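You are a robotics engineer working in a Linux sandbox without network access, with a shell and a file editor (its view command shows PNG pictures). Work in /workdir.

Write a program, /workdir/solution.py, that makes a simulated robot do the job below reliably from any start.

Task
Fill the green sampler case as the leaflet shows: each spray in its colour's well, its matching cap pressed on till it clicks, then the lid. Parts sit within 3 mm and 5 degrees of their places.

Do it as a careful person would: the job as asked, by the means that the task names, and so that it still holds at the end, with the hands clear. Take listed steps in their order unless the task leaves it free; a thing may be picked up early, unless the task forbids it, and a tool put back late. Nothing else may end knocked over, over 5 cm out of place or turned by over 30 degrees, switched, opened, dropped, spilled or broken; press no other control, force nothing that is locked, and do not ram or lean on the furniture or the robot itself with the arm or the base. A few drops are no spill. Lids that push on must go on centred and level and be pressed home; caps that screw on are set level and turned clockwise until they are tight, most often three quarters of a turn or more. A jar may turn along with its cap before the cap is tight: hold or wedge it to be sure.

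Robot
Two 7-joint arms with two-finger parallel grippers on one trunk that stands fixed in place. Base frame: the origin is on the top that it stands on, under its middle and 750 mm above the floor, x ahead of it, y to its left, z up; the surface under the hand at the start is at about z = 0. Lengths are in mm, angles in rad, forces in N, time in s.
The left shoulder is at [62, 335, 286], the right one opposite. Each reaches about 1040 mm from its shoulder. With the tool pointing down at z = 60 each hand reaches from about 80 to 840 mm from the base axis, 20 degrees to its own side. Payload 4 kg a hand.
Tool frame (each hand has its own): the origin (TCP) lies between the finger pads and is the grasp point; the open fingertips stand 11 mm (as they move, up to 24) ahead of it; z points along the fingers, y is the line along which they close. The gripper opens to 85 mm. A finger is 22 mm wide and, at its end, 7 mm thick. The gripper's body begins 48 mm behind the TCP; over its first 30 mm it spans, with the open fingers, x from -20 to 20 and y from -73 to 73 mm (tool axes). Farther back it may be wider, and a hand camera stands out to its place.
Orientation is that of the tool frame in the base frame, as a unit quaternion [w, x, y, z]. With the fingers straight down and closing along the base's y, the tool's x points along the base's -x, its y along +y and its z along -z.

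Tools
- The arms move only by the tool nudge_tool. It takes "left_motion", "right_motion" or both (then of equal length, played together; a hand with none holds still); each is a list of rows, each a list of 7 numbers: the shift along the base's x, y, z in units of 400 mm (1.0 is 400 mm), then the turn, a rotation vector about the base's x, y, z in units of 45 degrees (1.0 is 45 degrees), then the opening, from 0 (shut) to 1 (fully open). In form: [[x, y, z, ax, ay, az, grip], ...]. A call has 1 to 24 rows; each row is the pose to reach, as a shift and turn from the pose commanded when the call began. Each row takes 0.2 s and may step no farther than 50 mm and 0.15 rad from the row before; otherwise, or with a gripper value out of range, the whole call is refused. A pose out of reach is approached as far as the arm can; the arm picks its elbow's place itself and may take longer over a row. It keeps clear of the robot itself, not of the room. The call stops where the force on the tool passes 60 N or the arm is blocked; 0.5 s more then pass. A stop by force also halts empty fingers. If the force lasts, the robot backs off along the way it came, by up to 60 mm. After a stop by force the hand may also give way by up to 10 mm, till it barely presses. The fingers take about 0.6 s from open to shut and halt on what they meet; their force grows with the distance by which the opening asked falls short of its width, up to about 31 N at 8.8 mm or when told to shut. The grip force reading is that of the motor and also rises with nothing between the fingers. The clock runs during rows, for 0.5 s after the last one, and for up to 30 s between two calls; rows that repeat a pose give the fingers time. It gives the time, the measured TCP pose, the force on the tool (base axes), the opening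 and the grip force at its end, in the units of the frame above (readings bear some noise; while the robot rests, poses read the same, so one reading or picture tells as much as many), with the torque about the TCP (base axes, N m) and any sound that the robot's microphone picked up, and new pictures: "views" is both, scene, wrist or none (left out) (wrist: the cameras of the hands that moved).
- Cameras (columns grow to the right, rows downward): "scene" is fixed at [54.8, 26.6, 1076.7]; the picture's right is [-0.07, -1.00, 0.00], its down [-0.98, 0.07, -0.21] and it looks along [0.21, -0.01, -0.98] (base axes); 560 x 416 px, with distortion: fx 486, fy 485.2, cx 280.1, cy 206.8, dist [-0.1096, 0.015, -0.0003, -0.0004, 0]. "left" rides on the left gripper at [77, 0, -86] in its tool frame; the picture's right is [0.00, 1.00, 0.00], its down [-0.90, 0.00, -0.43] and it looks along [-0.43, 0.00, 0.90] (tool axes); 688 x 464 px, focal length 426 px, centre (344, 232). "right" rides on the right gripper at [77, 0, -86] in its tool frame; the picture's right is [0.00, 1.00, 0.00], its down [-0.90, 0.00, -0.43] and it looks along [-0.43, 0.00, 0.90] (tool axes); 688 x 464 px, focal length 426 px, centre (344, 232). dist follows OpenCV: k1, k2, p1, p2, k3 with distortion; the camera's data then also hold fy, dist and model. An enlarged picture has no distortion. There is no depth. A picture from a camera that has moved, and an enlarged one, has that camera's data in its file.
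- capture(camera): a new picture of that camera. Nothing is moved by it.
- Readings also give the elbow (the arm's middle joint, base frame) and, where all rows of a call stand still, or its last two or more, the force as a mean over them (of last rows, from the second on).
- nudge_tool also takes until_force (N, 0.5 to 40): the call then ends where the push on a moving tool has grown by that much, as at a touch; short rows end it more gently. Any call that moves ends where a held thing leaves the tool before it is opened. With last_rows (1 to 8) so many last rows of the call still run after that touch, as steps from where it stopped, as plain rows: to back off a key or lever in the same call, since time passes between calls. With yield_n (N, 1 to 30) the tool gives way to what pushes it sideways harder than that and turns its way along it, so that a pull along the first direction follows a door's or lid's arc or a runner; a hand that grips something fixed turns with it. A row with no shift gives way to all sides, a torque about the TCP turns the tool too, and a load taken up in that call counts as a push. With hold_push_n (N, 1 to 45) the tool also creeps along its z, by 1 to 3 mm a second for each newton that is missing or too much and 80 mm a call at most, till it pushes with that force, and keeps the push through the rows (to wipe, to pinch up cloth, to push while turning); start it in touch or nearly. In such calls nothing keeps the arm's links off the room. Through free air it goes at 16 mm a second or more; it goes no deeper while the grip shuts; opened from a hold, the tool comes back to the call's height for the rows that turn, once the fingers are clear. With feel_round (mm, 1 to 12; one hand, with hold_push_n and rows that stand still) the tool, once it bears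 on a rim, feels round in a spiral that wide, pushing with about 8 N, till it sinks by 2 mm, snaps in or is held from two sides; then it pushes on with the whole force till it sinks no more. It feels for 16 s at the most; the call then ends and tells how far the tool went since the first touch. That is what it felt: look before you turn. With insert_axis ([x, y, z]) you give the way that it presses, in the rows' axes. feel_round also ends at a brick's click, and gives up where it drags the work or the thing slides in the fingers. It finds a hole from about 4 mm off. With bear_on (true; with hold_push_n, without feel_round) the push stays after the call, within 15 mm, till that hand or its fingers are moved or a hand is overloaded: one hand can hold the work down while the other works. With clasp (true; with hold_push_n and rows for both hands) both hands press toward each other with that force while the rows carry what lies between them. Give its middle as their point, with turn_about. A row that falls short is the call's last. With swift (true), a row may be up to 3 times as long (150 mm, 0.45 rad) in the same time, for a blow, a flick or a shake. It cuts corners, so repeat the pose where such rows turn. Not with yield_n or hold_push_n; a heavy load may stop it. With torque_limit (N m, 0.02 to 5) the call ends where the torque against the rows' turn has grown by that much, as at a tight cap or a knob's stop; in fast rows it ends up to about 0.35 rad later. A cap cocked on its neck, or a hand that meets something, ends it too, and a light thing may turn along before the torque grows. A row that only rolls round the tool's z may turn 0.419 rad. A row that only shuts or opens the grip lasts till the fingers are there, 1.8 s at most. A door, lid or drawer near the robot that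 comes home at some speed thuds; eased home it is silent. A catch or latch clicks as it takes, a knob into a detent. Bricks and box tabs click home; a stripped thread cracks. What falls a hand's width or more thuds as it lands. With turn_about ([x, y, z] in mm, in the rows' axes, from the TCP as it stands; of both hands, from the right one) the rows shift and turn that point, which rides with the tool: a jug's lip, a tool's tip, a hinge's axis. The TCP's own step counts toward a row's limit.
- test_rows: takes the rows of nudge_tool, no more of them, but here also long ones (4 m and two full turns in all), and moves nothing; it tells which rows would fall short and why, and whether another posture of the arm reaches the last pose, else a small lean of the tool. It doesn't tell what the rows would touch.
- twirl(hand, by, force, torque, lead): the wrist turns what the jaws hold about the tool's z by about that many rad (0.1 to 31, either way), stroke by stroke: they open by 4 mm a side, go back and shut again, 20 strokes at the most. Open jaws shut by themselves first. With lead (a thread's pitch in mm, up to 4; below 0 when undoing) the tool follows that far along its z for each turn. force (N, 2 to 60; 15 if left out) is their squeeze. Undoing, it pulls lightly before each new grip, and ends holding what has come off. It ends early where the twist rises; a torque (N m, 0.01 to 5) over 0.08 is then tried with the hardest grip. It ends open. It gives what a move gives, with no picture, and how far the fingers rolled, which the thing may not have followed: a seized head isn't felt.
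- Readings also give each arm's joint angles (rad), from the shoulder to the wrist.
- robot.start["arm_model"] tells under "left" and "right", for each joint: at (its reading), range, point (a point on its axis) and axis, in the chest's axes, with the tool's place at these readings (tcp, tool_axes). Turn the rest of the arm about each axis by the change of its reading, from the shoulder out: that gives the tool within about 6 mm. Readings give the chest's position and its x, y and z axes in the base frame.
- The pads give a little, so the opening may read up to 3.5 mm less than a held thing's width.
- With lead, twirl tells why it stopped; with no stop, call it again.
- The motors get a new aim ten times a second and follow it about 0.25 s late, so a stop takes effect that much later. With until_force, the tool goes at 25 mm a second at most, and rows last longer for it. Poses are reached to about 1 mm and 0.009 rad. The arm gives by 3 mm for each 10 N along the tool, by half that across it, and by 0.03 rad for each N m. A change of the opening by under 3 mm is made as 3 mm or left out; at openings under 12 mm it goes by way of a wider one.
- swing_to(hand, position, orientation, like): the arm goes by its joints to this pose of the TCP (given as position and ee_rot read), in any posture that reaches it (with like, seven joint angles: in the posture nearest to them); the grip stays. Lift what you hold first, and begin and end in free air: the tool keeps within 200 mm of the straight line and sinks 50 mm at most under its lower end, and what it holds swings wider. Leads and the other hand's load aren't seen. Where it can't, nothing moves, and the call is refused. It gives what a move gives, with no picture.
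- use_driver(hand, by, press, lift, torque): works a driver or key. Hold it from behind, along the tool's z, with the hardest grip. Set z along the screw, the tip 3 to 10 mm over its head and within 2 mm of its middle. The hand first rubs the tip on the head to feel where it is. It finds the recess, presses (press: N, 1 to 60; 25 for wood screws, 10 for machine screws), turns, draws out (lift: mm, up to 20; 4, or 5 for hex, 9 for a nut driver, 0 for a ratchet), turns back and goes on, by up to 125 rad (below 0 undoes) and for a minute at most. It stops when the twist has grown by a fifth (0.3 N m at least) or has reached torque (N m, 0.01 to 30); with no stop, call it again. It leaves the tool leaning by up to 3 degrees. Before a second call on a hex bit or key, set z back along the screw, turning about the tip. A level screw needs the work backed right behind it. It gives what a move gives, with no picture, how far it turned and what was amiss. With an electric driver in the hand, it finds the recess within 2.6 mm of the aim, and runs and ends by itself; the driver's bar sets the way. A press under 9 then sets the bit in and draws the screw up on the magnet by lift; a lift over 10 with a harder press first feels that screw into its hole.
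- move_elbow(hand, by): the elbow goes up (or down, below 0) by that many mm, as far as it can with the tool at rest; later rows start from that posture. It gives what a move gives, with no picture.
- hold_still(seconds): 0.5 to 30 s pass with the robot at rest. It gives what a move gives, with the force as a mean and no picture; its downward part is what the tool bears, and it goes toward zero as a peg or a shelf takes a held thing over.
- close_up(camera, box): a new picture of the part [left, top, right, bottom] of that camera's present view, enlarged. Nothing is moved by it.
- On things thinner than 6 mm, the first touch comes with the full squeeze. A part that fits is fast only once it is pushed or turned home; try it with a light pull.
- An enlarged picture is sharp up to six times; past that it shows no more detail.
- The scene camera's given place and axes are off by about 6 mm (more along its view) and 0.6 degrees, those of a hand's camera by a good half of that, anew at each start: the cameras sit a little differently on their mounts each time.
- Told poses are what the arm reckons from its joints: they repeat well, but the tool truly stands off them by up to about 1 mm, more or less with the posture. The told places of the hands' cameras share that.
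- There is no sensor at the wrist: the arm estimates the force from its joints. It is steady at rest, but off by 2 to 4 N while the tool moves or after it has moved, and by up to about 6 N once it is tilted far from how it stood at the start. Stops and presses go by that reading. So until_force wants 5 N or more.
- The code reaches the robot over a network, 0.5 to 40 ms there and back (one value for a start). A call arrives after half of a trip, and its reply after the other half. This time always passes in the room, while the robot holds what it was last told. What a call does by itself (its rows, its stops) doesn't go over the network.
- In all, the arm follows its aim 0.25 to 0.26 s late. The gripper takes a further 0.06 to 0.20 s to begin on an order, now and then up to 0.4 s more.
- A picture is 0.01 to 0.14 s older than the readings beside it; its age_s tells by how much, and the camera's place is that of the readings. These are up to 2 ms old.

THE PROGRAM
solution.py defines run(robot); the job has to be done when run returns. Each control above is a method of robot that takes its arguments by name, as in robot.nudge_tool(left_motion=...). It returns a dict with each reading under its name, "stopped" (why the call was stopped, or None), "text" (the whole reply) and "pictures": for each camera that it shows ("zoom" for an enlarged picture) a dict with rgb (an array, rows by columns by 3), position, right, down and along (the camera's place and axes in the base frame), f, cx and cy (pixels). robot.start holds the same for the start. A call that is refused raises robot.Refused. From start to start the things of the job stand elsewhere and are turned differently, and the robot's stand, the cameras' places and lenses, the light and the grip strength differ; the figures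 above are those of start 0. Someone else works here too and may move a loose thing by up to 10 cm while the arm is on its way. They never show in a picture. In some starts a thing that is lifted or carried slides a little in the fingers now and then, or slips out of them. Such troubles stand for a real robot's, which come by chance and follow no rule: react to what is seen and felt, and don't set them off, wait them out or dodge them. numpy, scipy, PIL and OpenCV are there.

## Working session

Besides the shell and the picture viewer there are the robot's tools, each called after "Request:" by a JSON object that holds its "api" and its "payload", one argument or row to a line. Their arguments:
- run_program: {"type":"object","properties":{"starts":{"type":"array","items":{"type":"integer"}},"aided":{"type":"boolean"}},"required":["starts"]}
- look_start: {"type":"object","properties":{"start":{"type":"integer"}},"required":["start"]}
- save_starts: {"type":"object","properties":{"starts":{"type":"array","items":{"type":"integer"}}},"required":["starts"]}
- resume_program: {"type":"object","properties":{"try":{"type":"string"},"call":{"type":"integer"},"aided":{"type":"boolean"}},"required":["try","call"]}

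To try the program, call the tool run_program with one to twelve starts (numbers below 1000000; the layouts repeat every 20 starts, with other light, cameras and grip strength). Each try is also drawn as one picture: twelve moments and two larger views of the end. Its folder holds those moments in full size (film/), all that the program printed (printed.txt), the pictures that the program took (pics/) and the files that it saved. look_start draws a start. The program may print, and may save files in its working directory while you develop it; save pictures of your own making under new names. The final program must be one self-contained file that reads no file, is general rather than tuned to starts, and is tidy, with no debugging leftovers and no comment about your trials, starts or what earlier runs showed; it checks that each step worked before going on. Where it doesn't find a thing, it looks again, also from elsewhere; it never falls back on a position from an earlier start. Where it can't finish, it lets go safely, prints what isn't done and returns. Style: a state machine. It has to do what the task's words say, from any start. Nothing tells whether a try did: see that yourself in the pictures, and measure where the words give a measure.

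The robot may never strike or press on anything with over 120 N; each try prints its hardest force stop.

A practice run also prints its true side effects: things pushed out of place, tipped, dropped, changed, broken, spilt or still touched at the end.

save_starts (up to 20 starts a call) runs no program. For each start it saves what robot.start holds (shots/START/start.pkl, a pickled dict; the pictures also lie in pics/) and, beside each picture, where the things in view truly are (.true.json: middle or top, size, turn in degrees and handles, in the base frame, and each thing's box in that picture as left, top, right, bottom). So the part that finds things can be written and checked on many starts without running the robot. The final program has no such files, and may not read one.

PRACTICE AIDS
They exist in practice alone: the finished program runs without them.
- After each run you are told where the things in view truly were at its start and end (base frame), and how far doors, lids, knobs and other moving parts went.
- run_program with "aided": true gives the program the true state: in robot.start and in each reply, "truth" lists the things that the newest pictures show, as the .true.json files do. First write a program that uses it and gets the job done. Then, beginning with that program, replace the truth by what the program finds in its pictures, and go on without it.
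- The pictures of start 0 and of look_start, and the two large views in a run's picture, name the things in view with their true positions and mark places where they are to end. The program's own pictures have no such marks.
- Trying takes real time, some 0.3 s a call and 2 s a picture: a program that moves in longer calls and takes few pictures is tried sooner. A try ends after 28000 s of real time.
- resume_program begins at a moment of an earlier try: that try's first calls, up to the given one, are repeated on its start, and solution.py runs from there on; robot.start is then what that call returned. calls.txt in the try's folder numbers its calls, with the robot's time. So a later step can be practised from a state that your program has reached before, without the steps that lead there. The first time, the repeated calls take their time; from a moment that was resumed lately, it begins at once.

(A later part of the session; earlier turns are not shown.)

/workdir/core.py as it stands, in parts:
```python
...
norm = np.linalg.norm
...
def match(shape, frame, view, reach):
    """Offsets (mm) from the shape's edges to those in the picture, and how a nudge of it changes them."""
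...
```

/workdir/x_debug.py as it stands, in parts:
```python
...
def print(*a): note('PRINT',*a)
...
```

```bash
cd /workdir && cat src/e_arm.py src/f_scene.py
```

```text
# --------------------------------------------------------------------------- the arms


class Trouble(Exception):
    """A step did not go as planned; the job takes stock and tries again."""


class Kinematics:
    """A shoulder-elbow-wrist model of one arm, for choosing postures and checking ways."""

    def __init__(self, model, chest, outward):
        points = np.array(model["point"] + [model["tcp"]], float)
        axes, tool = unit(np.array(model["axis"], float)), np.array(model["tool_axes"], float).T
        for i, at in enumerate(model["at"]):
            back = Rotation.from_rotvec(-at * axes[i]).as_matrix()
            points[i + 1:] = (points[i + 1:] - points[i]) @ back.T + points[i]
            axes[i + 1:], tool = axes[i + 1:] @ back.T, back @ tool
        self.shoulder = points[1] + chest
        self.lengths = np.diff(points[[1, 3, 5, 7], 2])
        self.signs, self.tool = np.sign(axes.sum(1)), tool
        self.limits = np.array(model["range"], float)
        outwards = np.arange(-70, 130, 2.5)
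        self.swivels = np.radians(outward * outwards)
        self.swivel_costs = np.where(np.abs(outwards - 15) <= 55, np.radians(np.abs(outwards - 15)), np.inf)

    def forward(self, joints):
        """The elbow, the wrist and the tool's pose."""
        frame, places = shift(*self.shoulder), []
        for i, value in enumerate(np.degrees(joints * self.signs)):
            frame = frame @ turn(Y if i % 2 else Z, value)
            if i in (2, 4, 6):
                frame = frame @ shift(z=self.lengths[i // 2 - 1])
                places.append(frame[:3, 3])
        return places[0], places[1], frame @ pose(self.tool)

    @staticmethod
    def euler(m):
        first, last = np.arctan2(m[:, 1, 2], m[:, 0, 2]), np.arctan2(m[:, 2, 1], -m[:, 2, 0])
        bend = np.arccos(np.clip(m[:, 2, 2], -1, 1))
        flipped = np.c_[first - np.copysign(np.pi, first), -bend, last - np.copysign(np.pi, last)]
        return np.c_[first, bend, last], flipped

    def solutions(self, target):
        """Joint angles for a pose over all elbow places, and how awkward each is."""
        upper, fore, hand = self.lengths
        reach = target[:3, 3] - hand * target[:3, 2] - self.shoulder
        span = norm(reach)
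        bend = (span ** 2 - upper ** 2 - fore ** 2) / (2 * upper * fore)
        if abs(bend) >= 1:
            return np.full((1, 7), 9.0), np.array([np.inf])
        way = reach / span
        up = unit(Z - way * way[2])
        out = (span ** 2 + upper ** 2 - fore ** 2) / (2 * span)
        elbows = out * way + np.sqrt(upper ** 2 - out ** 2) * (
            np.outer(np.cos(self.swivels), up) + np.outer(np.sin(self.swivels), np.cross(up, way)))
        z_upper, z_fore = elbows / upper, (reach - elbows) / fore
        hinge = unit(np.cross(z_upper, z_fore))
        upper_axes, fore_axes = (np.stack([np.cross(hinge, z), hinge, z], 2) for z in (z_upper, z_fore))
        wrist_axes = fore_axes.transpose(0, 2, 1) @ target[:3, :3] @ self.tool.T
        joints = np.vstack([np.c_[a, np.full(len(a), np.arccos(bend)), b]
                            for a in self.euler(upper_axes) for b in self.euler(wrist_axes)]) * self.signs
        return joints, self.awkward(joints) + np.tile(self.swivel_costs, 4)

    def spare(self, joints):
        """How far each joint is from the end of the range that is used."""
        room = np.minimum(joints - self.limits[:, 0], self.limits[:, 1] - joints)
        return room - (0.25, 0.25, 0.25, 0.08, 0.25, 0.15, 0.25)

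    def awkward(self, joints):
        spare = self.spare(joints)
        cost = 4 * np.maximum(0.25 - spare, 0).sum(-1) + 3 * np.maximum(0.4 - np.abs(joints[..., 5]), 0)
        return np.where(spare.min(-1) > 0, cost, np.inf)

    def posture(self, target, near=None):
        """The most comfortable joint angles for a pose, and their cost (inf if there are none)."""
        joints, cost = self.solutions(target)
        cost = cost + 0.5 * (joints[:, 1] < 0) + 0.5 * (joints[:, 5] < 0)
        if near is not None:
            cost = cost + 0.15 * np.abs(joints - near).max(1)
        best = np.argmin(cost)
        return joints[best], cost[best]

    def trace(self, joints, frames):
        """The postures that the arm passes when it follows these poses, or None if it can't."""
        passed, least = [], np.minimum(self.spare(joints), 0) - 0.03
        for frame in frames:
            options, _ = self.solutions(frame)
            best = np.argmin(norm(options - joints, axis=1))
            if np.any(self.spare(options[best]) < least) or np.abs(options[best] - joints).max() > 0.5:
                return None
            joints = options[best]
            passed.append(joints)
        return passed

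    def solids(self, joints, margin=0.0):
        """The arm in a posture, for the other one to keep clear of."""
        elbow, wrist, tool = self.forward(joints)
        links = [(self.shoulder, elbow, 104), (elbow, wrist, 104), (wrist, tool[:3, 3], 190)]
        return [Solid(along((a + b) / 2, b - a), np.add((width, width, norm(b - a) + 80), 2 * margin), True)
                for a, b, width in links]

    def link_balls(self, joints):
        elbow, wrist, _ = self.forward(joints)
        points = np.vstack([np.linspace(self.shoulder, elbow, 8)[3:], np.linspace(elbow, wrist, 7)[1:]])
        return np.c_[points, np.full(len(points), 52.0)]


def between(start, end, stride=40.0, degrees=7.0):
    """Poses in even steps after the start, up to the end."""
    way, spin = end[:3, 3] - start[:3, 3], rotvec(end[:3, :3] @ start[:3, :3].T)
    count = max(1, int(np.ceil(max(norm(way) / stride, np.degrees(norm(spin)) / degrees))))
    return [pose(Rotation.from_rotvec(spin * s).as_matrix() @ start[:3, :3], start[:3, 3] + way * s)
            for s in np.arange(1, count + 1) / count]


def through(waypoints, **pace):
    return [frame for a, b in zip(waypoints, waypoints[1:]) for frame in between(a, b, **pace)]


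def raised(frame, z):
    return moved(frame, Z * max(0.0, z - frame[2, 3]))


def station(arm, x, y, z, yaw=0, pitch=0):
    """A pose to look down from, given for the left arm and mirrored for the right one."""
    return level((x, y * arm.side, z), 180 + yaw * arm.side) @ turn(Y, pitch) @ DOWN


class Link:
    """The robot, its latest readings and the number of clicks that it has heard."""

    def __init__(self, robot):
        self.robot, self.readings, self.clicks = robot, dict(robot.start), 0

    def call(self, control, **arguments):
        try:
            reply = getattr(self.robot, control)(**arguments)
        except self.robot.Refused as refusal:
            raise Trouble(f"{control} was refused: {refusal}") from None
        self.readings.update(reply)
        self.clicks += any(sound in str(reply.get("heard")) for sound in ("snap", "click"))
        return reply


class Arm:
    """One arm: its moves, its fingers and its camera."""

    def __init__(self, link, name):
        self.link, self.name = link, name
        self.side = 1 if name == "left" else -1
        start = link.robot.start
        self.model = Kinematics(start["arm_model"][name], np.array(start["chest position"]), self.side)
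        self.aim, self.opening = self.pose, OPEN
        self.mount, self.told_mount, self.gains = NOMINAL_MOUNT, NOMINAL_MOUNT, np.ones(3)
        self.parking = station(self, 330, 470, 330)
        self.dice = np.random.default_rng(0)
        self.held = self.grip = None  # the thing in the fingers, and its pose in the tool frame

    def reading(self, key):
        return np.array(self.link.readings[f"{self.name}_{key}"], float)

    @property
    def pose(self):
        return pose(Rotation.from_quat(np.roll(self.reading("ee_rot"), -1)).as_matrix(), self.reading("position"))

    @property
    def joints(self):
        return self.reading("joint angles")

    @property
    def gap(self):
        return float(self.reading("finger_gap"))

    @property
    def load(self):
        """The pose of the held thing."""
        return self.pose @ self.grip

    @property
    def width(self):
        """The size of the held thing between the fingers."""
        return self.held.width(inv(self.grip))

    # ---- moves

    def follow(self, frames, settle=0, free=True, **options):
        """Plays poses as rows. After a free move the aim is drawn toward what the arm reads."""
        frames = list(frames) + [frames[-1]] * settle
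        while frames:
            batch, frames = frames[:24], frames[24:]
            rows = [[*((f[:3, 3] - self.aim[:3, 3]) / 400), *(rotvec(f[:3, :3] @ self.aim[:3, :3].T) / (np.pi / 4)),
                     self.opening / OPEN] for f in batch]
            reply = self.link.call("nudge_tool", **{self.name + "_motion": np.array(rows).tolist()}, **options)
            self.aim = batch[-1]
            off = inv(self.aim) @ self.pose
            short = free and (norm(off[:3, 3]) > 4 or norm(rotvec(off[:3, :3])) > 0.04)
            if reply["stopped"] or short:
                self.aim = self.pose
                if free:
                    raise Trouble(f"the {self.name} arm stopped short ({reply['stopped'] or 'out of reach'})")
                return reply
        if free and settle:
            self.aim = self.aim @ twist(0.3 * untwist(off))
        return reply

    def line(self, target, stride=40.0, settle=2, **options):
        return self.follow(between(self.aim, target, stride), settle, **options)

    def steer(self, target, point=(0, 0, 0)):
        """Brings a point of the tool frame as near to its place in a close pose as the arm can.

        The arm takes its aim in steps of 1 mm and 0.01 rad; a slight lean makes up for the rest.
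        """
        for _ in range(3):
            self.aim = now = self.pose
            turns = 0.01 * (np.round(difference(now, target)[3:] / 0.01) + grid(range(-2, 3), range(-2, 3), (0,)))
            misses = apply(target, point) - now[:3, 3] - Rotation.from_rotvec(turns).apply(now[:3, :3] @ point)
            steps = np.c_[np.round(misses), turns]
            cost = norm((misses - steps[:, :3])[:, :2], axis=1) + 10 * norm(turns - difference(now, target)[3:], axis=1)
            best = steps[np.argmin(cost + 0.08 * steps.any(1))]
            if not best.any():
                break
            self.line(nudged(now, best), stride=10, settle=1)
        self.aim = self.pose

    def feel(self, target, force, stride=5.0):
        """Goes straight to a pose and says whether it met something on the way."""
        return bool(self.line(target, stride, settle=1, free=False, until_force=force)["stopped"])

    def lower(self, depth, force, stride=2.0):
        return self.feel(moved(self.aim, -depth * Z), force, stride)

    def rise(self, height, stride=15.0):
        """Goes straight up, also out of a touch."""
        reply = self.line(moved(self.aim, height * Z), stride, free=False)
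        self.aim = self.pose
        if reply["stopped"]:
            raise Trouble(f"the {self.name} arm could not rise ({reply['stopped']})")

    def lift_clear(self, solids):
        self.rise(self.hover(self.aim, solids)[2, 3] - self.aim[2, 3])

    def set_opening(self, opening, rows=1):
        self.opening = float(np.clip(opening, 0, OPEN))
        return self.follow([self.aim] * rows, free=False)

    def swing(self, joints, halvings=2):
        """Goes by the joints to a posture; if that is refused, in shorter legs. Says whether it got there."""
        target = self.model.forward(joints)[2]
        try:
            reply = self.link.call("swing_to", hand=self.name, position=target[:3, 3].tolist(), like=joints.tolist(),
                                   orientation=np.roll(Rotation.from_matrix(target[:3, :3]).as_quat(), 1).tolist())
        except Trouble:
            return halvings > 0 and all(self.swing(end, halvings - 1) for end in ((self.joints + joints) / 2, joints))
        self.aim = target
        if reply["stopped"] or norm(self.pose[:3, 3] - target[:3, 3]) > 4:
            self.aim = self.pose
            raise Trouble(f"the {self.name} arm's swing stopped short ({reply['stopped']})")
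        return True

    def balls(self):
        load = [self.held.solid(self.grip).balls()] if self.held else []
        return np.vstack([hand_balls(self.gap)] + load)

    def hover(self, target, solids):
        """The lowest pose straight above the target that is well clear of the solids."""
        frames = arranged(np.arange(0, 300, 4.0)[:, None] * Z, [target])
        tight = np.flatnonzero(clearance(self.balls(), frames, solids) < 15)
        return frames[min(tight[-1] + 1, len(frames) - 1) if len(tight) else 0]

    def keeps_clear(self, frames, postures, solids, margin):
        """Whether a way keeps the margin; near its ends, as much as the ends do."""
        gaps = clearance(self.balls(), frames, solids)
        places = np.array(frames)[:, :3, 3]
        needed = np.full(len(frames), float(margin))
        for end in (0, -1):
            needed = np.minimum(needed, gaps[end] - 1 + 0.2 * norm(places - places[end], axis=1))
        links = np.array([self.model.link_balls(joints) for joints in postures[::2]])
        rooms = np.array([(solid.distance(links[..., :3]) - links[..., 3]).min(1) for solid in solids])
        return np.all(gaps >= needed) and np.all(rooms > np.minimum(rooms[:, :1] - 8, 5))

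    def straight_way(self, waypoints, solids, joints):
        """The posture at the end of a way by rows, or None if it is not free."""
        postures = self.model.trace(joints, through(waypoints, stride=25, degrees=6))
        fine = [waypoints[0]] + through(waypoints, stride=12, degrees=4)
        return postures[-1] if postures and self.keeps_clear(fine, postures, solids, 14) else None

    def travel(self, target, solids):
        """Takes the tool to a pose: by rows over the lowest free way, else by its joints."""
        options, costs = self.model.solutions(target)
        if not np.isfinite(costs.min()):
            raise Trouble(f"a pose is out of the {self.name} arm's reach")
        for tries in range(4):
            for height in (0, 130, 180, 240, 320):
                for way in self.routes(self.aim, raised(self.aim, height), raised(target, height), target):
                    end = self.straight_way(way, solids, self.joints)
                    if end is not None and costs[np.argmin(norm(options - end, axis=1))] < costs.min() + 0.6 + tries:
                        return self.follow(through(way), settle=3)
            for a, postures, b in itertools.islice(self.detours(target, solids, tries), 1):
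                self.line(a, settle=0)
                if all(self.swing(joints) for joints in postures):
                    return self.follow(through([self.aim, b, target]), settle=3)
        raise Trouble(f"the {self.name} arm finds no free way")

    def detours(self, target, solids, tries):
        """Ways by the joints: a pose in free air to begin at, the postures to pass, and one to end at.

        The first try goes directly or by a usual posture; later ones by postures drawn at random.
        """
        start, end = self.joints, self.model.posture(target, self.joints)[0]
        exits, entries = self.lifts(self.aim, start, solids), self.lifts(target, end, solids)
        if tries == 0:
            pairs = sorted(itertools.product(exits, entries), key=lambda ends: sum(frame[2, 3] for frame, _ in ends))
            for (a, at_a), (b, at_b) in pairs:
                if postures := self.swings(at_a, at_b, solids):
                    yield a, postures, b
            hubs = [self.model.posture(station(self, 380, 250, z, yaw))[0]
                    for z, yaw in grid((330, 480), (0, 100, -100))]
        else:
            hubs = start + (end - start) * self.dice.uniform(0.2, 0.8, (120, 1))
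            hubs += self.dice.normal(0, 0.2 + 0.2 * tries, hubs.shape)
            hubs = sorted((hub for hub in hubs[self.model.spare(hubs).min(1) > 0]
                           if clearance(self.balls(), self.model.forward(hub)[2], solids)[0] >= 60),
                          key=lambda hub: norm(hub - start) + norm(hub - end))
        for hub in hubs:
            out = next(((a, leg) for a, at_a in exits if (leg := self.swings(at_a, hub, solids))), None)
            back = out and next(((b, leg) for b, at_b in entries if (leg := self.swings(hub, at_b, solids))), None)
            if back:
                yield out[0], out[1] + back[1], back[0]

    @staticmethod
    def routes(start, a, b, target):
        """The way over a and b that turns the short way round, then the one that rolls the long way."""
        yield [start, a, b, target]
        spin = rotvec(b[:3, :3] @ a[:3, :3].T)
        if abs(spin[2]) > 1.5:
            middle = pose(Rotation.from_rotvec(spin / 2).as_matrix() @ a[:3, :3], (a[:3, 3] + b[:3, 3]) / 2)
            yield [start, a, middle @ turn(Z, 180), b, target]

    def lifts(self, frame, joints, solids):
        """Poses in free air that rows reach from this one, with their postures."""
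        middle = unit((380, 250 * self.side, 330) - frame[:3, 3])
        usual = [0 * Z, 40 * Z, 100 * Z, 180 * Z, 100 * middle, 200 * middle]
        for shifts in (usual, cone(70, 60, 8) + cone(130, 60, 8)):
            ends = arranged(shifts, [frame])
            ends = ends[clearance(self.balls(), ends, solids) > 40]
            reached = [(end, self.straight_way([frame, end], solids, joints)) for end in ends]
            reached = [(end, posture) for end, posture in reached if posture is not None]
            if reached:
                break
        return reached[:6]

    def swings(self, start, end, solids):
        """The postures at which to stop on a way by the joints; none if that way is not free."""
        postures = np.linspace(start, end, 3 + int(np.abs(end - start).max() / 0.06))
        frames = np.array([self.model.forward(joints)[2] for joints in postures])
        if clearance(self.balls(), frames, solids).min() < 35 or not self.keeps_clear(frames, postures, solids, 0):
            return []
        places = frames[:, :3, 3]
        chord = np.linspace(places[0], places[-1], len(places))
        if norm(places - chord, axis=1).max() < 120 and places[:, 2].min() > chord[:, 2].min() - 30:
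            return [end]
        halves = [self.swings(start, (start + end) / 2, solids), self.swings((start + end) / 2, end, solids)]
        return halves[0] + halves[1] if all(halves) else []

    # ---- the camera

    def calibrate(self, shots):
        """Learns the camera's place from (picture, tool pose) pairs taken with open fingers."""
        told = np.array([inv(tool) @ told_camera(picture) for picture, tool in shots])
        self.told_mount = pose(Rotation.from_matrix(told[:, :3, :3]).mean().as_matrix(), told[:, :3, 3].mean(0))
        mount = camera_mount([View(picture, self.told_mount, self.told_mount) for picture, _ in shots])
        if mount is None:
            raise Trouble(f"the {self.name} camera could not be calibrated")
        self.mount = mount

    def balance(self, view, board):
        """Takes the colour cast out of this camera's pictures, by the grey of the board in one of them."""
        pixels = view.project(apply(board.frame, grid(range(-310, 311, 10), range(-110, 111, 10), (4.5,))))
        self.gains = self.gains * board.GREY / np.median(view.read(view.rgb, pixels[view.shows(pixels)]), 0)

    def snap(self):
        return self.link.call("capture", camera=self.name)["pictures"][self.name]

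    def view(self, picture):
        view = View(picture, self.told_mount, self.mount, self.gains)
        in_tool = view.from_tool()
        for hull in hand_hulls(self.gap):
            view.hidden |= in_tool.outline(hull)
        view.hidden = cv2.dilate(view.hidden, np.ones((3, 3), np.uint8), iterations=int(1 + view.f / 426))
        return view

    def look(self, at=None, span=None):
        """A picture; with a point and a span (mm), an enlarged one of that much around the point."""
        if at is not None:
            local = apply(inv(self.pose @ self.mount), at)
            whole = self.link.robot.start["pictures"][self.name]
            size = np.array(whole["rgb"].shape[1::-1], float)
            half = size / 2 * max(whole["f"] * span / max(local[2], 1) / size[1], 1 / 6)
            if local[2] > 30 and half[1] < size[1] / 2:
                middle = np.clip(whole["f"] * local[:2] / local[2] + size / 2, half, size - half)
                box = np.r_[middle - half, middle + half].tolist()
                return self.view(self.link.call("close_up", camera=self.name, box=box)["pictures"]["zoom"])
        return self.view(self.snap())


# --------------------------------------------------------------------------- the scene

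LOOSE = Solid(shift(400, 0, 41), (800, 1400, 82))  # where a loose thing may stand unseen
BACK = Solid(shift(620, 0, 135), (340, 700, 270))  # where the leaflet may stand until it is found


class Scene:
    """All things and where they were last seen."""

    def __init__(self):
        self.board, self.leaflet, self.lid, self.case, self.insert = Board(), Leaflet(), Lid(), Case(), Insert()
        self.sprays, self.caps = [Spray(mark) for mark in range(5)], [Cap(mark) for mark in range(5)]
        self.parts = [self.lid, self.case, self.insert] + self.sprays + self.caps
        self.packed = [self.case]  # the case and what it holds, which move as one

    def group(self, thing):
        return self.packed if thing in self.packed else [thing]

    def anchor(self, thing):
        """The part by which a thing's group is found."""
        return self.group(thing)[:2][-1]

    def known(self, *but):
        return [thing for thing in [self.leaflet] + self.parts if thing.seen and thing not in but]

    def obstacles(self, *but):
        return FIXTURES + self.board.solids()[1:] + [solid for thing in self.known(*but) for solid in thing.solids()]

    def screens(self, thing):
        """What may hide a thing."""
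        return [solid for solid in self.obstacles(thing) + [self.board.screen()] if solid.distance(thing.place) > 0]

    def ground(self):
        """What a hand has to be above to move freely."""
        return [LOOSE] + [solid for thing in self.known(self.leaflet) for solid in thing.solids()]

    def lose(self, thing):
        for member in self.group(thing):
            member.seen = False

    def move(self, thing, frame):
        """Notes a new pose; the anchor takes its group along."""
        members = self.group(thing) if thing is self.anchor(thing) else [thing]
        change = (level(frame[:3, 3], heading(frame)) if len(members) > 1 else frame) @ inv(thing.frame)
        for member in members:
            member.frame, member.seen = change @ member.frame, True

    def see(self, thing, views, guesses=None, slack=None):
        """Measures a thing near where it was, or near the guesses; says whether it is there."""
        fits = [thing.refine(guess, views, slack) for guess in guesses or [thing.frame]]
        frame, share, merit = max(fits, key=lambda found: found[2])
        there = merit > thing.enough or share > 0.6
        if there:
            self.move(thing, frame)
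        return there

    def seek(self, thing, views):
        """Looks for a thing anywhere in the views; says whether it was found."""
        others = self.known(thing, self.case if thing is self.insert else None)
        alike = [other.solid() for other in others if not other.round or other.mark == thing.mark]
        frame, _ = thing.find([view.steep().without(alike) for view in views], self.board)
        if frame is not None:
            self.move(thing, frame)
            thing.oriented = type(thing).oriented
        return frame is not None

    def rests(self, thing, near):
        """Batches of poses at free and even places where a thing may be set down, the handiest first."""
        frames = arranged(grid(range(200, 441, 40), range(-360, 401, 40), (0,)), thing.attitudes())
        outline = Solid(np.eye(4), thing.size + 24).corners()
        floors = self.board.floor(outline @ frames[:, :3, :3].transpose(0, 2, 1) + frames[:, None, :3, 3])
        frames[:, 2, 3] += floors[:, 0]
        lost = [part.solid() for part in self.parts if not part.seen and part is not thing]
        room = clearance(thing.solid(np.eye(4)).balls(), frames, self.obstacles(thing) + lost)
        fit_for_use = (np.ptp(floors, axis=1) == 0) & (room > 25)
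        cost = np.where(fit_for_use, norm(frames[:, :3, 3] - near, axis=1) - 4 * room, np.inf)
        frames = frames[np.argsort(cost)[:np.isfinite(cost).sum()]]
        return [frames[i:i + 120] for i in range(0, len(frames), 120)]
```

```bash
cd /workdir && cat x_debug.py && ls runs | tail -20 && grep -h -i -E "hand|grip" runs/046_*/log.txt | grep -i cap | head -30
```

```text
import pickle,time as _time
np.set_printoptions(precision=1,suppress=True,linewidth=170)
K=np.array((1,1,1,57.3,57.3,57.3)); KEPT=[]; JOB=[]; T0=_time.time()
def note(*a):
    t=JOB[0].link.readings['time'] if JOB else 0
    open('log.txt','a').write(f'{t:.0f} '+' '.join(f'{x:.2f}' if isinstance(x,float) else str(x) for x in a)+'\n')
def print(*a): note('PRINT',*a)
def keep(tag,view,shape,frame):
    im=view.rgb[...,::-1].clip(0,255).astype(np.uint8).copy()
    raw=cv2.imencode('.jpg',im,[1,96])[1]
    e=shape(apply(inv(frame),view.eye))
    im[view.hidden>0]=(im[view.hidden>0]*0.7+np.array([40,0,40])).astype(np.uint8)
    P=apply(frame,e[:,:3])
    for (u,v),ok in zip(view.project(P),view.reaches(P)):
        if abs(u)<1e4 and abs(v)<1e4: cv2.circle(im,(int(round(u*16)),int(round(v*16))),10,(0,0,255) if ok else (255,128,0),-1,cv2.LINE_AA,4)
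    n=f'k{len(KEPT):03d}_{tag}'; KEPT.append(n)
    cv2.imwrite(n+'.jpg',im)
    d={k:x for k,x in vars(view).items() if k not in('tints','rgb','blockers','hidden')}
    pickle.dump(dict(d,png=cv2.imencode('.png',view.hidden)[1],jpg=raw,frame=frame,blocks=[(s.frame,2*s.half,s.round) for s in view.blockers]),open(n+'.pkl','wb'))
    return n[:4]
TRUTH={}; NCALL=[0]
def true_of(thing):
    w=thing.name.split()
    for n,p in TRUTH.items():
        if all(x in n for x in w) and (('cap' in n)==('cap' in w)): return p
def terr(thing,frame):
    p=true_of(thing); return '' if p is None else f'err {frame[:3,3]-p}'
def wrap(cls,name):
    old=getattr(cls,name)
    def deco(f): setattr(cls,name,lambda *a,**k: f(old,*a,**k))
    return deco
@wrap(Link,'call')
def _(old,self,control,**k):
    try: r=old(self,control,**k)
    except Trouble as e: note('REFUSED',str(e)[:70],np.round(self.readings[k.get('hand','left')+'_joint angles'],2).tolist(),np.round(k.get('like',0),2).tolist()); raise
    NCALL[0]+=1
    if r.get('truth'):
        TRUTH.clear()
        for t in r['truth']:
            if 'centre' in t: TRUTH[t['name']]=np.array(t['centre'],float)
    if r.get('heard'): note('heard',r['heard'])
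    if r.get('stopped') and 'as much as was asked' not in r['stopped']: note('STOP',r['stopped'][:110])
    return r
MERIT=[]
@wrap(Thing,'refine')
def _(old,self,*a,**k):
    r=old(self,*a,**k); MERIT.append(r); return r
@wrap(Scene,'see')
def _(old,self,thing,views,*a,**k):
    MERIT.clear(); f0=thing.frame; ok=old(self,thing,views,*a,**k); f,sh,m=max(MERIT,key=lambda r:r[2])
    note('  see' if ok else '  UNSEEN',thing.name,sh,m,difference(f0,f)*K,terr(thing,f),*[keep('see',v,thing.edges,f) for v in views]); return ok
@wrap(Scene,'seek')
def _(old,self,thing,views):
    MERIT.clear(); ok=old(self,thing,views); m=max([r[2] for r in MERIT]+[0.])
    if len(views)<6: note('  seek',thing.name,ok,m,thing.place,terr(thing,thing.frame),keep('seek',views[-1],thing.edges,thing.frame))
    elif not ok: note('  NOT FOUND',thing.name,m)
    return ok
@wrap(Thing,'in_hand')
def _(old,self,grip,view,gap):
    g=old(self,grip,view,gap); sh=lambda e:self.held_edges(e,gap); G=grip if g is None else g
    _,s,n=fit(sh,G,[view],(.01,)*6,(0.4,))
    note('  grip' if g is not None else '  NOGRIP',s,n,difference(grip,G)*K,gap,terr(self,JOB[0].arm.pose@G),keep('grip',view,sh,G)); return g
@wrap(Cap,'orient')
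def _(old,self,view):
    old(self,view); facing=self.frame if self.frame[:3,2]@(view.eye-self.place)<0 else self.frame@turn(X,180)
    note('  bore',self.bore_contrast(view,facing),self.frame[:3,2])
@wrap(Planner,'plan')
def _(old,self,step,w):
    t=_time.time(); p=old(self,step,w)
    note('  plan',p.arm.name,f'lean {angle(-p.hold[:3,2],Z):.0f}',p.cost,'' if p.rest is None else f'rest {p.rest[:3,3]} {p.rest[:3,2]}',f'cpu {_time.time()-t:.0f}'); return p
def _seat(old,self,arm,goal):
    ok=old(self,arm,goal); off=inv(goal)@arm.load
    note('  seat',ok,untwist(off)*K,arm.reading('force')); return ok
for c in (InsertStep,SprayStep,CapStep,LidStep): wrap(c,'seat')(_seat)
@wrap(Arm,'feel')
def _(old,self,target,force,*a):
    hit=old(self,target,force,*a)
    if hit and self.held: note('  felt',force,'h',self.load[2,3]-JOB[0].step.goals()[0][2,3])
    return hit
@wrap(Arm,'travel')
def _(old,self,target,solids):
    try: return old(self,target,solids)
    except Trouble as e:
        if 'no free way' in str(e): pickle.dump(dict(name=self.name,aim=self.aim,readings={k:v for k,v in self.link.readings.items() if k!='pictures'},target=target,solids=[(s.frame,2*s.half,s.round) for s in solids],held=self.held and self.held.name,grip=self.grip),open(f'travel{int(self.link.readings["time"])}.pkl','wb'))
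        raise
def snapshot(job):
    things=[job.scene.board,job.scene.leaflet]+job.scene.parts
    return dict(things={t.name:(t.frame,t.seen,t.oriented) for t in things},packed=[t.name for t in job.scene.packed],done=[(s.done,s.clicked) for s in job.steps],
      arms=[dict(gains=a.gains,mount=a.mount,told_mount=a.told_mount,opening=a.opening,grip=a.grip,held=a.held and a.held.name) for a in job.arms],arm=job.arms.index(job.arm),step=job.steps.index(job.step),rest=job.rest,misses=job.misses,
      readings={k:v for k,v in job.link.readings.items() if k not in('pictures','truth')})
SNAPS={}
Job.PATIENCE=8
def _state(name):
    def f(old,self):
        if not JOB: JOB.append(self); pickle.dump(self.link.robot.start,open('start.pkl','wb'))
        if name!='choose': note(name.upper(),self.step.thing.name,f'#{NCALL[0]}')
        else: SNAPS[NCALL[0]]=snapshot(self); pickle.dump(SNAPS,open('snaps.pkl','wb'))
        if name in('finish','give_up'): note('real time',_time.time()-T0)
        return old(self)
    return f
for s in State:
    if s is not State.END: wrap(Job,s.name.lower())(_state(s.name.lower()))
def restore(robot,folder,call):
    d=pickle.load(open(f'/workdir/runs/{folder}/snaps.pkl','rb'))[call]; now=dict(robot.start)
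    robot.start={**pickle.load(open(f'/workdir/runs/{folder}/start.pkl','rb')),**d['readings'],**{k:v for k,v in now.items() if k!='pictures'}}
    job=Job(robot); T={t.name:t for t in [job.scene.board,job.scene.leaflet]+job.scene.parts}; NCALL[0]=call
    for n,f in d['things'].items(): T[n].frame,T[n].seen,T[n].oriented=f
    job.scene.packed=[T[n] for n in d['packed']]
    for s,x in zip(job.steps,d['done']): s.done,s.clicked=x
    for a,x in zip(job.arms,d['arms']): vars(a).update(x); a.held=T.get(x['held'])
    job.arm=job.arms[d['arm']]; job.step=job.steps[d['step']]; job.rest=d['rest']; job.misses=d['misses']
    return job
043_start66
043_start67
044_start5
045_start0
046_start61
046_start62
046_start63
046_start65
046_start66
046_start68
046_start69
046_start70
046_start71
046_start72
046_start73
046_start74
047_start75
047_start76
047_start77
047_start78
```

```bash
cd /workdir && cat t_held2.py; cat s.sh L.sh; cat src/c_fit.py
```

```text
import re,glob,sys,time,numpy as np
from core import *
from dbg import kview
np.set_printoptions(precision=1,suppress=True,linewidth=200)
sc=Scene(); T={t.name:t for t in sc.parts}
rows=[]
for lg in sorted(glob.glob('runs/03[6-9]_*/log.txt')+glob.glob('runs/04[0-9]_*/log.txt')):
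    for l in open(lg):
        m=re.match(r'\d+ (PICK|PLACE|SET_DOWN) (.*) #',l)
        if m: name=m[2]
        m=re.match(r'\d+ +(grip|NOGRIP) (\S+) (\S+) \[(.*?)\] (\S+) err \[(.*?)\] (k\d+)',l)
        if m:
            d=np.array(m[4].split(),float); e=np.array(m[6].split(),float); g=glob.glob(lg[:-7]+m[7]+'*.pkl')
            if g and (norm(d[:3])>1.5 or norm(e)>3): rows.append((g[0],name,float(m[2]),d,float(m[5]),e))
out=[]
for f,name,sh,d,gap,err in rows[int(sys.argv[1])::2]:
    v=kview(f); th=T[name]; F=v.frame; t=time.time()
    g=th.in_hand(nudged(F,-d/np.r_[1,1,1,57.3,57.3,57.3]),v,gap)
    if g is None: print(f[5:22],f[-13:-9],name,'NONE',sh,err); continue
    e=err+v.tool[:3,:3]@(g[:3,3]-F[:3,3]); out.append((norm(err),norm(e),time.time()-t))
    if norm(e-err)>0.7 or norm(e)>3: print(f[5:17],f[-13:-9],name,sh,d,err,'->',e,(difference(F,g)*57.3)[3:])
np.set_printoptions(precision=2);print(len(out),np.percentile(out,[10,50,90,98],axis=0).T)
#!/bin/sh
# summary of runs
for d in runs/$1_*; do echo "== $d"; grep -E "PRINT|STOP|UNSEEN|NOT FOUND|NOGRIP|heard (thud|cr)" $d/log.txt | cut -c1-${2:-130}; grep -A12 Traceback $d/printed.txt 2>/dev/null | tail -6; done
#!/bin/sh
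awk -v a=$3 -v b=$4 '$1>=a && $1<=b' runs/$1_start$2/log.txt | cut -c1-${5:-140}; echo


# --------------------------------------------------------------------------- pictures and edge fitting

# What marks an edge or a probe: one of the five colours (0 to 4), or one of these.
GREEN, GOLD, WOOD, LIGHT, ANY = range(5, 10)
HUES = ((54, 12, 0.5), (340, 22, 0.24), (272, 24, 0.28), (224, 18, 0.38), (18, 11, 0.55))  # middle, reach, saturation


def ramp(value, low, high):
    return np.clip((value - low) / (high - low), 0, 1)


def tints(rgb):
    """For each pixel, how much it has of each mark from the first colour to LIGHT."""
    hue, saturation, value = np.moveaxis(cv2.cvtColor(np.float32(rgb / 255), cv2.COLOR_RGB2HSV), -1, 0)

    def within(middle, reach, least):
        off = np.abs((hue - middle + 180) % 360 - 180)
        return ramp(off, reach + 2, reach - 2) * ramp(saturation, least - 0.07, least + 0.07) * ramp(value, 0.04, 0.1)

    red, green, blue = np.moveaxis(rgb, -1, 0)
    greenness = (green - np.maximum(red, 0.9 * blue)) / (green + red + 20)
    return np.stack([within(*colour) for colour in HUES] + [
        ramp(greenness + 0.08 * ramp(value, 0.3, 0.0), 0.01, 0.05) * ramp(value, 0.6, 0.45), within(37, 8, 0.55),
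        ramp((red - blue) / (red + 20), 0.1, 0.45), value], -1)


def told_camera(picture):
    u, _, vt = np.linalg.svd(np.c_[picture["right"], picture["down"], picture["along"]])
    return pose(u @ vt, picture["position"])


class View:
    """A picture with its calibrated camera and the pixels that the hand hides."""

    def __init__(self, picture, told_mount, mount, gains=1.0):
        self.tool = told_camera(picture) @ inv(told_mount)
        self.remount(mount)
        self.rgb = np.float32(picture["rgb"] * gains)
        self.size = np.array(self.rgb.shape[1::-1])
        self.f = picture["f"]
        self.centre = np.array([picture["cx"], picture["cy"]]) - 0.5
        self.hidden, self.blockers = np.zeros(self.rgb.shape[:2], np.uint8), []
        self.tints = tints(cv2.GaussianBlur(self.rgb, (0, 0), 0.8))

    def remount(self, mount):
        self.mount, self.camera = mount, self.tool @ mount

    @property
    def eye(self):
        return self.camera[:3, 3]

    def from_tool(self):
        """The same picture, seen in the frame of the tool."""
        view = copy.copy(self)
        view.camera = self.mount
        view.blockers = [Solid(inv(self.tool) @ solid.frame, 2 * solid.half, solid.round) for solid in self.blockers]
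        return view

    def local(self, points):
        return (np.asarray(points, float) - self.eye) @ self.camera[:3, :3]

    def project(self, points):
        local = self.local(points)
        return self.f * local[..., :2] / np.maximum(local[..., 2:], 5.0) + self.centre

    def ray(self, pixels):
        flat = (np.asarray(pixels, float) - self.centre) / self.f
        return unit(np.concatenate([flat, np.ones_like(flat[..., :1])], -1) @ self.camera[:3, :3].T)

    def at_height(self, pixels, z):
        ray = self.ray(pixels)
        return self.eye + ray * (z - self.eye[2]) / np.minimum(ray[..., 2:], -0.02)

    def shows(self, pixels, border=2):
        inside = np.all((pixels >= border) & (pixels <= self.size - 1 - border), -1)
        index = np.clip(np.round(pixels), 0, self.size - 1).astype(int)
        return inside & (self.hidden[index[..., 1], index[..., 0]] == 0)

    def reaches(self, points):
        """Which of the points no solid hides."""
        free = np.ones(points.shape[:-1], bool)
        for solid in self.blockers:
            free &= ~solid.blocks(points, self.eye)
        return free

    def read(self, image, pixels):
        index = np.clip(np.round(pixels), 0, self.size - 1).astype(int)
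        return image[index[..., 1], index[..., 0]]

    def outline(self, points):
        """The pixels that the hull of these points covers."""
        mask = np.zeros_like(self.hidden)
        pixels = np.clip(self.project(points), -2e4, 2e4).astype(np.float32)
        cv2.fillConvexPoly(mask, np.round(cv2.convexHull(pixels)).astype(np.int32), 1)
        return mask

    def steep(self, degrees=42):
        """The same picture without the parts that look across the table, where things hide each other."""
        view = copy.copy(self)
        pixels = np.stack(np.meshgrid(*map(np.arange, self.size)), -1)
        view.hidden = self.hidden | (self.ray(pixels)[..., 2] > -np.cos(np.radians(degrees)))
        return view

    def without(self, solids):
        """The same picture with all that these solids cover hidden as well."""
        view = copy.copy(self)
        for solid in solids:
            view.hidden = view.hidden | self.outline(solid.corners())
        return view

    def among(self, solids):
        """The same picture with solids that hide what lies behind them."""
        view = copy.copy(self)
        view.blockers = self.blockers + list(solids)
        return view


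def segment(start, end, side, mark, spacing=2.0):
    """Samples of a straight edge: point, tangent, a way to the edge's marked side, mark."""
    start, end = np.asarray(start, float), np.asarray(end, float)
    count = max(2, int(norm(end - start) / spacing))
    points = start + (np.arange(count)[:, None] + 0.5) / count * (end - start)
    return np.c_[points, np.tile(np.r_[unit(end - start), side, mark], (count, 1))]


def rectangle(middle, half_x, half_y, outward, mark, trim=1.5, spacing=2.0):
    middle = np.asarray(middle, float)
    sides = [(X, half_x, Y, half_y), (Y, half_y, X, half_x)]
    return np.vstack([segment(middle + s * a * u - (b - trim) * v, middle + s * a * u + (b - trim) * v,
                              outward * s * u, mark, spacing) for u, a, v, b in sides for s in (1, -1)])


def profiles(view, pixels, normals, offsets):
    """The colours across each edge, averaged a little along it."""
    tangents = normals[:, ::-1] * (1, -1)
    line = pixels[:, None] + offsets[None, :, None] * normals[:, None]
    return np.mean([cv2.remap(view.rgb, (line + s * tangents[:, None]).astype(np.float32), None,
                              cv2.INTER_LINEAR, borderMode=cv2.BORDER_REPLICATE) for s in (-1.5, 0, 1.5)], 0)


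def find_edges(view, pixels, normals, marks, reach):
    """For each sample, how far along its normal the edge lies, and how strong it is."""
    step, pad = 0.5, 6
    count = int(np.ceil(reach / step)) + 1
    offsets = step * np.arange(-count - pad, count + pad + 1)
    rgb = cv2.GaussianBlur(profiles(view, pixels, normals, offsets), (7, 1), 1.2)

    def rise(values, over):
        return values[:, pad + over:len(offsets) - pad + over] - values[:, pad - over:-pad - over]

    grey = rgb.mean(2)
    tinted = np.take_along_axis(tints(rgb), np.minimum(marks, LIGHT)[:, None, None], 2)[..., 0]
    score = norm(rise(rgb, 2), axis=2) / 1.7
    score = np.where(marks[:, None] < LIGHT, score * ramp(rise(tinted, pad), 0.1, 0.5), score)
    score = np.where(marks[:, None] == LIGHT, rise(grey, 2), score) / (grey.mean(1, keepdims=True) + 25)
    offsets = offsets[pad:-pad]
    left, middle, right = score[:, :-2], score[:, 1:-1], score[:, 2:]
    peaks = middle * ((middle >= left) & (middle > right))
    best = np.argmax(peaks * np.exp(-0.7 * (offsets[1:-1] / reach) ** 2), 1)
    rows = np.arange(len(best))
    a, b, c = left[rows, best], middle[rows, best], right[rows, best]
    fine = np.clip(0.5 * (a - c) / np.minimum(a - 2 * b + c, -1e-6), -0.5, 0.5)
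    return offsets[1:-1][best] + step * fine, peaks[rows, best]


def match(shape, frame, view, reach):
    """Offsets (mm) from the shape's edges to those in the picture, and how a nudge of it changes them."""
    edges = shape(apply(inv(frame), view.eye))
    points = apply(frame, edges[:, :3])
    pixels = view.project(points)
    tangents = view.project(apply(frame, edges[:, :3] + 0.1 * edges[:, 3:6])) - pixels
    normals = unit(tangents[:, ::-1] * (1, -1))
    side = view.project(apply(frame, edges[:, :3] + 0.1 * edges[:, 6:9])) - pixels
    normals *= np.where((normals * side).sum(1) < 0, -1, 1)[:, None]
    local = view.local(points)
    scale = np.maximum(local[:, 2], 5.0) / view.f
    seen = view.shows(pixels + 2 * normals) & view.shows(pixels - 2 * normals) & (local[:, 2] > 20)
    seen &= (norm(tangents, axis=1) * scale > 0.02) & view.reaches(points)
    if not seen.any():
        return np.zeros((0, 9))
    edges, pixels, normals, local, scale = (a[seen] for a in (edges, pixels, normals, local, scale))
    offset, strength = find_edges(view, pixels, normals, edges[:, 9].astype(int), max(reach / np.median(scale), 2.0))
    push = np.c_[normals, -(normals * local[:, :2]).sum(1) / local[:, 2]] @ view.camera[:3, :3].T
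    weight = np.clip((strength - 0.02) / 0.06, 0, 1)
    return np.c_[push, np.cross(edges[:, :3] @ frame[:3, :3].T, push), offset * scale, weight, scale]


def settle(jacobian, data, reach, spread, away):
    """The robust least-squares step for matched edges, and which of them it explains."""
    offset, weight, scale = data[:, 6:9].T
    stiffness = np.diag(1 / np.asarray(spread) ** 2)
    noise = np.maximum(reach / 6, 0.4 * scale)
    step = np.zeros(len(spread))
    for widen in (4, 2, 1.5, 1, 1):
        rest = (offset - jacobian @ step) / (widen * noise)
        weighted = jacobian.T * weight / (1 + rest ** 2) ** 2 / noise ** 2 * min(1.0, 60 / len(data))
        step = np.linalg.solve(weighted @ jacobian + stiffness, weighted @ offset - stiffness @ away)
    return step, (np.abs(offset - jacobian @ step) < np.maximum(0.3, 1.2 * scale)) & (weight > 0.3)


def agreement(pushes, found):
    """The share of the edges that were found; less if those that fix one direction, like a box's ends, were missed."""
    hold, found_hold = (p.T @ p + 3 * np.eye(3) for p in (pushes, pushes[found]))
    return min(found.mean(), np.linalg.eigvals(np.linalg.solve(hold, found_hold)).real.min() + 0.3)


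def fit(shape, frame, views, slack, reaches):
    """Moves a shape onto its edges in the views.

    slack says how far it may be off (mm along and degrees about the views' axes), reaches how
    far the edges are sought in each round. Returns the pose, the share of the visible
    edge that was found, and the number of samples that were visible.
    """
    start, spread = frame, np.r_[slack[:3], np.radians(slack[3:])]
    for reach in reaches:
        data = np.vstack([match(shape, frame, view, reach) for view in views])
        if len(data) < 8:
            return frame, 0.0, len(data)
        step, found = settle(data[:, :6], data, reach, spread, difference(start, frame))
        frame = nudged(frame, step)
    return frame, agreement(data[:, :3], found), len(data)


def probe(probes, frames, views):
    """For each frame, how well probes (point, normal, mark, weight) agree with the views.

    It is the share of the positive probes that show their mark, less that of the negative ones.
    """
    marks, weights = probes[:, 6].astype(int), probes[:, 7]
    turned = frames[:, :3, :3].transpose(0, 2, 1)
    points, normals = probes[:, :3] @ turned + frames[:, None, :3, 3], probes[:, 3:6] @ turned
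    found, seen = np.zeros((2,) + points.shape[:2])
    for view in views:
        pixels = view.project(points)
        facing = (normals * unit(view.eye - points)).sum(-1) >= 0.3 * norm(probes[:, 3:6], axis=1)
        shown = view.shows(pixels) & facing & view.reaches(points)
        index = np.clip(np.round(pixels), 0, view.size - 1).astype(int)
        found += shown * view.tints[index[..., 1], index[..., 0], marks]
        seen += shown
    plus, minus = np.maximum(weights, 0), np.maximum(-weights, 0)
    doubt = 0.1 * plus.sum()
    return found @ plus / (seen @ plus + doubt) - (found @ minus + doubt / 2) / (seen @ minus + doubt)


def peaks(frames, scores, apart, count):
    """The best frames that lie apart from each other."""
    chosen = []
    while len(chosen) < count and len(scores) and scores.max() > 0:
        best = frames[np.argmax(scores)]
        chosen.append(best)
        scores = np.where(norm(frames[:, :3, 3] - best[:3, 3], axis=1) < apart, 0, scores)
    return chosen


def arranged(places, attitudes):
    """All frames with one of the places and one of the attitudes."""
    frames = np.tile(np.array(attitudes), (len(places), 1, 1, 1))
    frames[..., :3, 3] += np.reshape(places, (-1, 1, 3))
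    return frames.reshape(-1, 4, 4)
```

```bash
cd /workdir && python3 - <<'E'
import re,glob,numpy as np,collections
D=collections.defaultdict(list)
for lg in sorted(glob.glob('runs/04[0-7]_*/log.txt')):
    for l in open(lg):
        m=re.match(r'\d+ (PICK|PLACE|SET_DOWN) (.*) #',l)
        if m: name=m[2].split()[-1]
        m=re.match(r'\d+ +(grip) (\S+) (\S+) \[(.*?)\] (\S+) err \[(.*?)\] (k\d+)',l)
        if m:
            d=np.array(m[4].split(),float); e=np.array(m[6].split(),float)
            D[name].append((int(m[3]),np.linalg.norm(d[:3]),np.linalg.norm(e),float(m[2]),lg[5:16]))
for k,v in D.items():
    a=np.array([x[:4] for x in v]); print(k,len(a),'n pct',np.percentile(a[:,0],[0,1,5,50]),'jump pct',np.percentile(a[:,1],[50,95,99,100]).round(1))
    for x in v:
        if x[1]>6 or x[0]<50: print('   ',x[4],x[0],round(x[1],1),round(x[2],1),x[3])
E
```

```text
insert 137 n pct [225. 225. 230. 232.] jump pct [0.1 1.2 5.8 6.5]
    040_start40 264 6.5 0.9 0.94
    046_start74 244 6.4 0.4 0.98
spray 589 n pct [ 44.    73.64 105.   138.  ] jump pct [0.2 1.4 2.1 3.3]
    046_start70 44 2.1 4.6 0.98
cap 640 n pct [34.   36.39 38.   62.  ] jump pct [ 0.4  1.8  3.  23.9]
    040_start40 39 1.1 1.5 1.0
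    040_start40 39 0.3 1.1 0.97
    040_start41 38 2.6 1.0 1.0
    040_start41 38 0.6 1.9 1.0
    040_start42 39 2.1 1.3 1.0
    040_start42 38 1.4 0.9 1.0
    040_start42 36 0.5 1.1 0.97
    040_start42 36 0.4 0.5 1.0
    040_start43 49 0.8 0.7 1.0
    040_start48 44 1.1 0.9 1.0
    040_start48 44 0.1 1.3 1.0
    040_start48 39 1.0 1.7 1.0
    040_start48 39 0.0 2.2 1.0
    040_start49 39 0.4 0.8 1.0
    040_start49 39 0.8 1.7 1.0
    040_start50 38 2.2 0.4 1.0
    040_start50 38 0.9 1.3 0.95
    040_start50 38 1.6 1.4 1.0
    040_start50 38 0.6 1.5 1.0
    040_start50 38 0.8 1.5 0.97
    040_start50 39 0.8 1.6 1.0
    040_start50 38 0.9 1.5 1.0
    040_start50 38 0.1 1.6 1.0
    040_start51 39 0.7 1.1 1.0
    040_start51 39 0.3 0.7 1.0
    040_start51 39 1.8 1.4 1.0
    040_start51 39 0.3 0.9 1.0
    042_start47 38 0.9 0.8 1.0
    042_start47 38 0.8 1.4 1.0
    043_start52 38 1.0 1.3 1.0
    043_start52 38 0.5 1.5 1.0
    043_start52 38 1.2 1.7 1.0
    043_start52 36 2.6 2.1 1.0
    043_start53 39 0.8 1.5 1.0
    043_start53 39 0.8 1.2 1.0
    043_start54 46 0.1 1.2 0.98
    043_start54 43 0.4 1.3 0.95
    043_start55 39 1.7 1.7 1.0
    043_start55 39 1.3 2.9 1.0
    043_start55 37 0.8 0.8 1.0
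    043_start55 37 0.0 0.3 1.0
    043_start55 39 1.1 2.5 0.95
    043_start55 39 0.1 1.8 1.0
    043_start55 42 0.3 0.5 1.0
    043_start55 42 0.9 1.8 1.0
    043_start56 37 1.0 0.9 1.0
    043_start56 38 1.0 0.7 1.0
    043_start57 39 1.3 1.9 0.97
    043_start57 39 0.2 1.4 1.0
    043_start57 37 1.9 1.0 1.0
    043_start57 37 1.7 1.4 1.0
    043_start57 49 1.1 1.1 1.0
    043_start57 49 0.1 1.4 0.98
    043_start58 39 1.1 1.7 1.0
    043_start58 39 0.4 1.7 1.0
    043_start58 49 0.6 0.7 0.96
    043_start59 38 1.1 1.6 1.0
    043_start59 38 1.0 1.8 0.95
    043_start59 38 0.9 1.2 1.0
    043_start59 38 0.1 1.4 0.95
    043_start66 49 2.7 0.9 1.0
    043_start66 49 0.1 0.8 1.0
    043_start66 38 1.3 1.4 1.0
    043_start66 39 0.0 1.8 1.0
    043_start67 37 1.2 2.3 1.0
    043_start67 37 0.4 1.5 1.0
    046_start61 39 0.8 2.1 0.97
    046_start61 39 0.1 1.3 1.0
    046_start61 49 0.9 0.5 1.0
    046_start61 49 0.1 1.3 1.0
    046_start62 39 0.3 0.7 1.0
    046_start62 39 0.4 0.8 1.0
    046_start62 35 0.9 1.3 1.0
    046_start62 35 0.9 1.1 1.0
    046_start63 38 1.0 1.3 1.0
    046_start63 39 0.4 1.8 1.0
    046_start65 39 1.1 0.8 1.0
    046_start65 39 0.5 2.1 1.0
    046_start66 49 0.3 1.4 1.0
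    046_start66 49 0.3 1.6 1.0
    046_start66 44 1.4 0.8 1.0
    046_start66 44 1.0 1.1 1.0
    046_start68 39 0.6 0.8 1.0
    046_start68 39 0.7 2.1 1.0
    046_start69 38 2.0 1.1 0.97
    046_start69 38 0.7 1.4 1.0
    046_start70 36 0.6 1.9 1.0
    046_start70 37 0.2 1.5 1.0
    046_start70 39 0.7 3.8 1.0
    046_start70 39 0.7 4.1 1.0
    046_start70 39 1.8 2.8 0.97
    046_start70 39 0.9 2.7 1.0
    046_start71 39 0.9 0.8 1.0
    046_start71 40 1.6 2.4 1.0
    046_start71 39 2.1 1.8 1.0
    046_start71 39 0.5 3.1 0.97
    046_start71 57 6.3 5.9 0.89
    046_start72 39 1.0 1.1 1.0
    046_start72 38 1.2 1.3 1.0
    046_start72 38 1.8 1.4 1.0
    046_start72 38 0.6 0.9 1.0
    046_start73 38 1.7 2.2 1.0
    046_start73 38 0.1 2.2 1.0
    046_start73 39 1.1 0.6 1.0
    046_start73 39 0.3 1.4 1.0
    046_start74 48 1.0 1.4 1.0
    046_start74 47 0.2 1.2 0.96
    046_start74 39 0.7 1.6 1.0
    046_start74 39 0.3 2.2 1.0
    047_start76 39 0.9 2.4 0.92
    047_start76 39 0.6 1.8 1.0
    047_start77 34 23.9 24.0 0.79
    047_start78 38 0.5 1.5 1.0
    047_start78 38 0.1 1.6 1.0
lid 113 n pct [239.   239.12 243.8  292.  ] jump pct [ 0.1  3.6 17.  19.3]
    043_start59 358 18.2 2.2 0.98
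    043_start64 330 7.1 2.2 1.0
    046_start66 359 19.3 2.6 1.0
    046_start69 306 6.4 2.2 1.0
    046_start74 337 7.9 0.9 1.0
```

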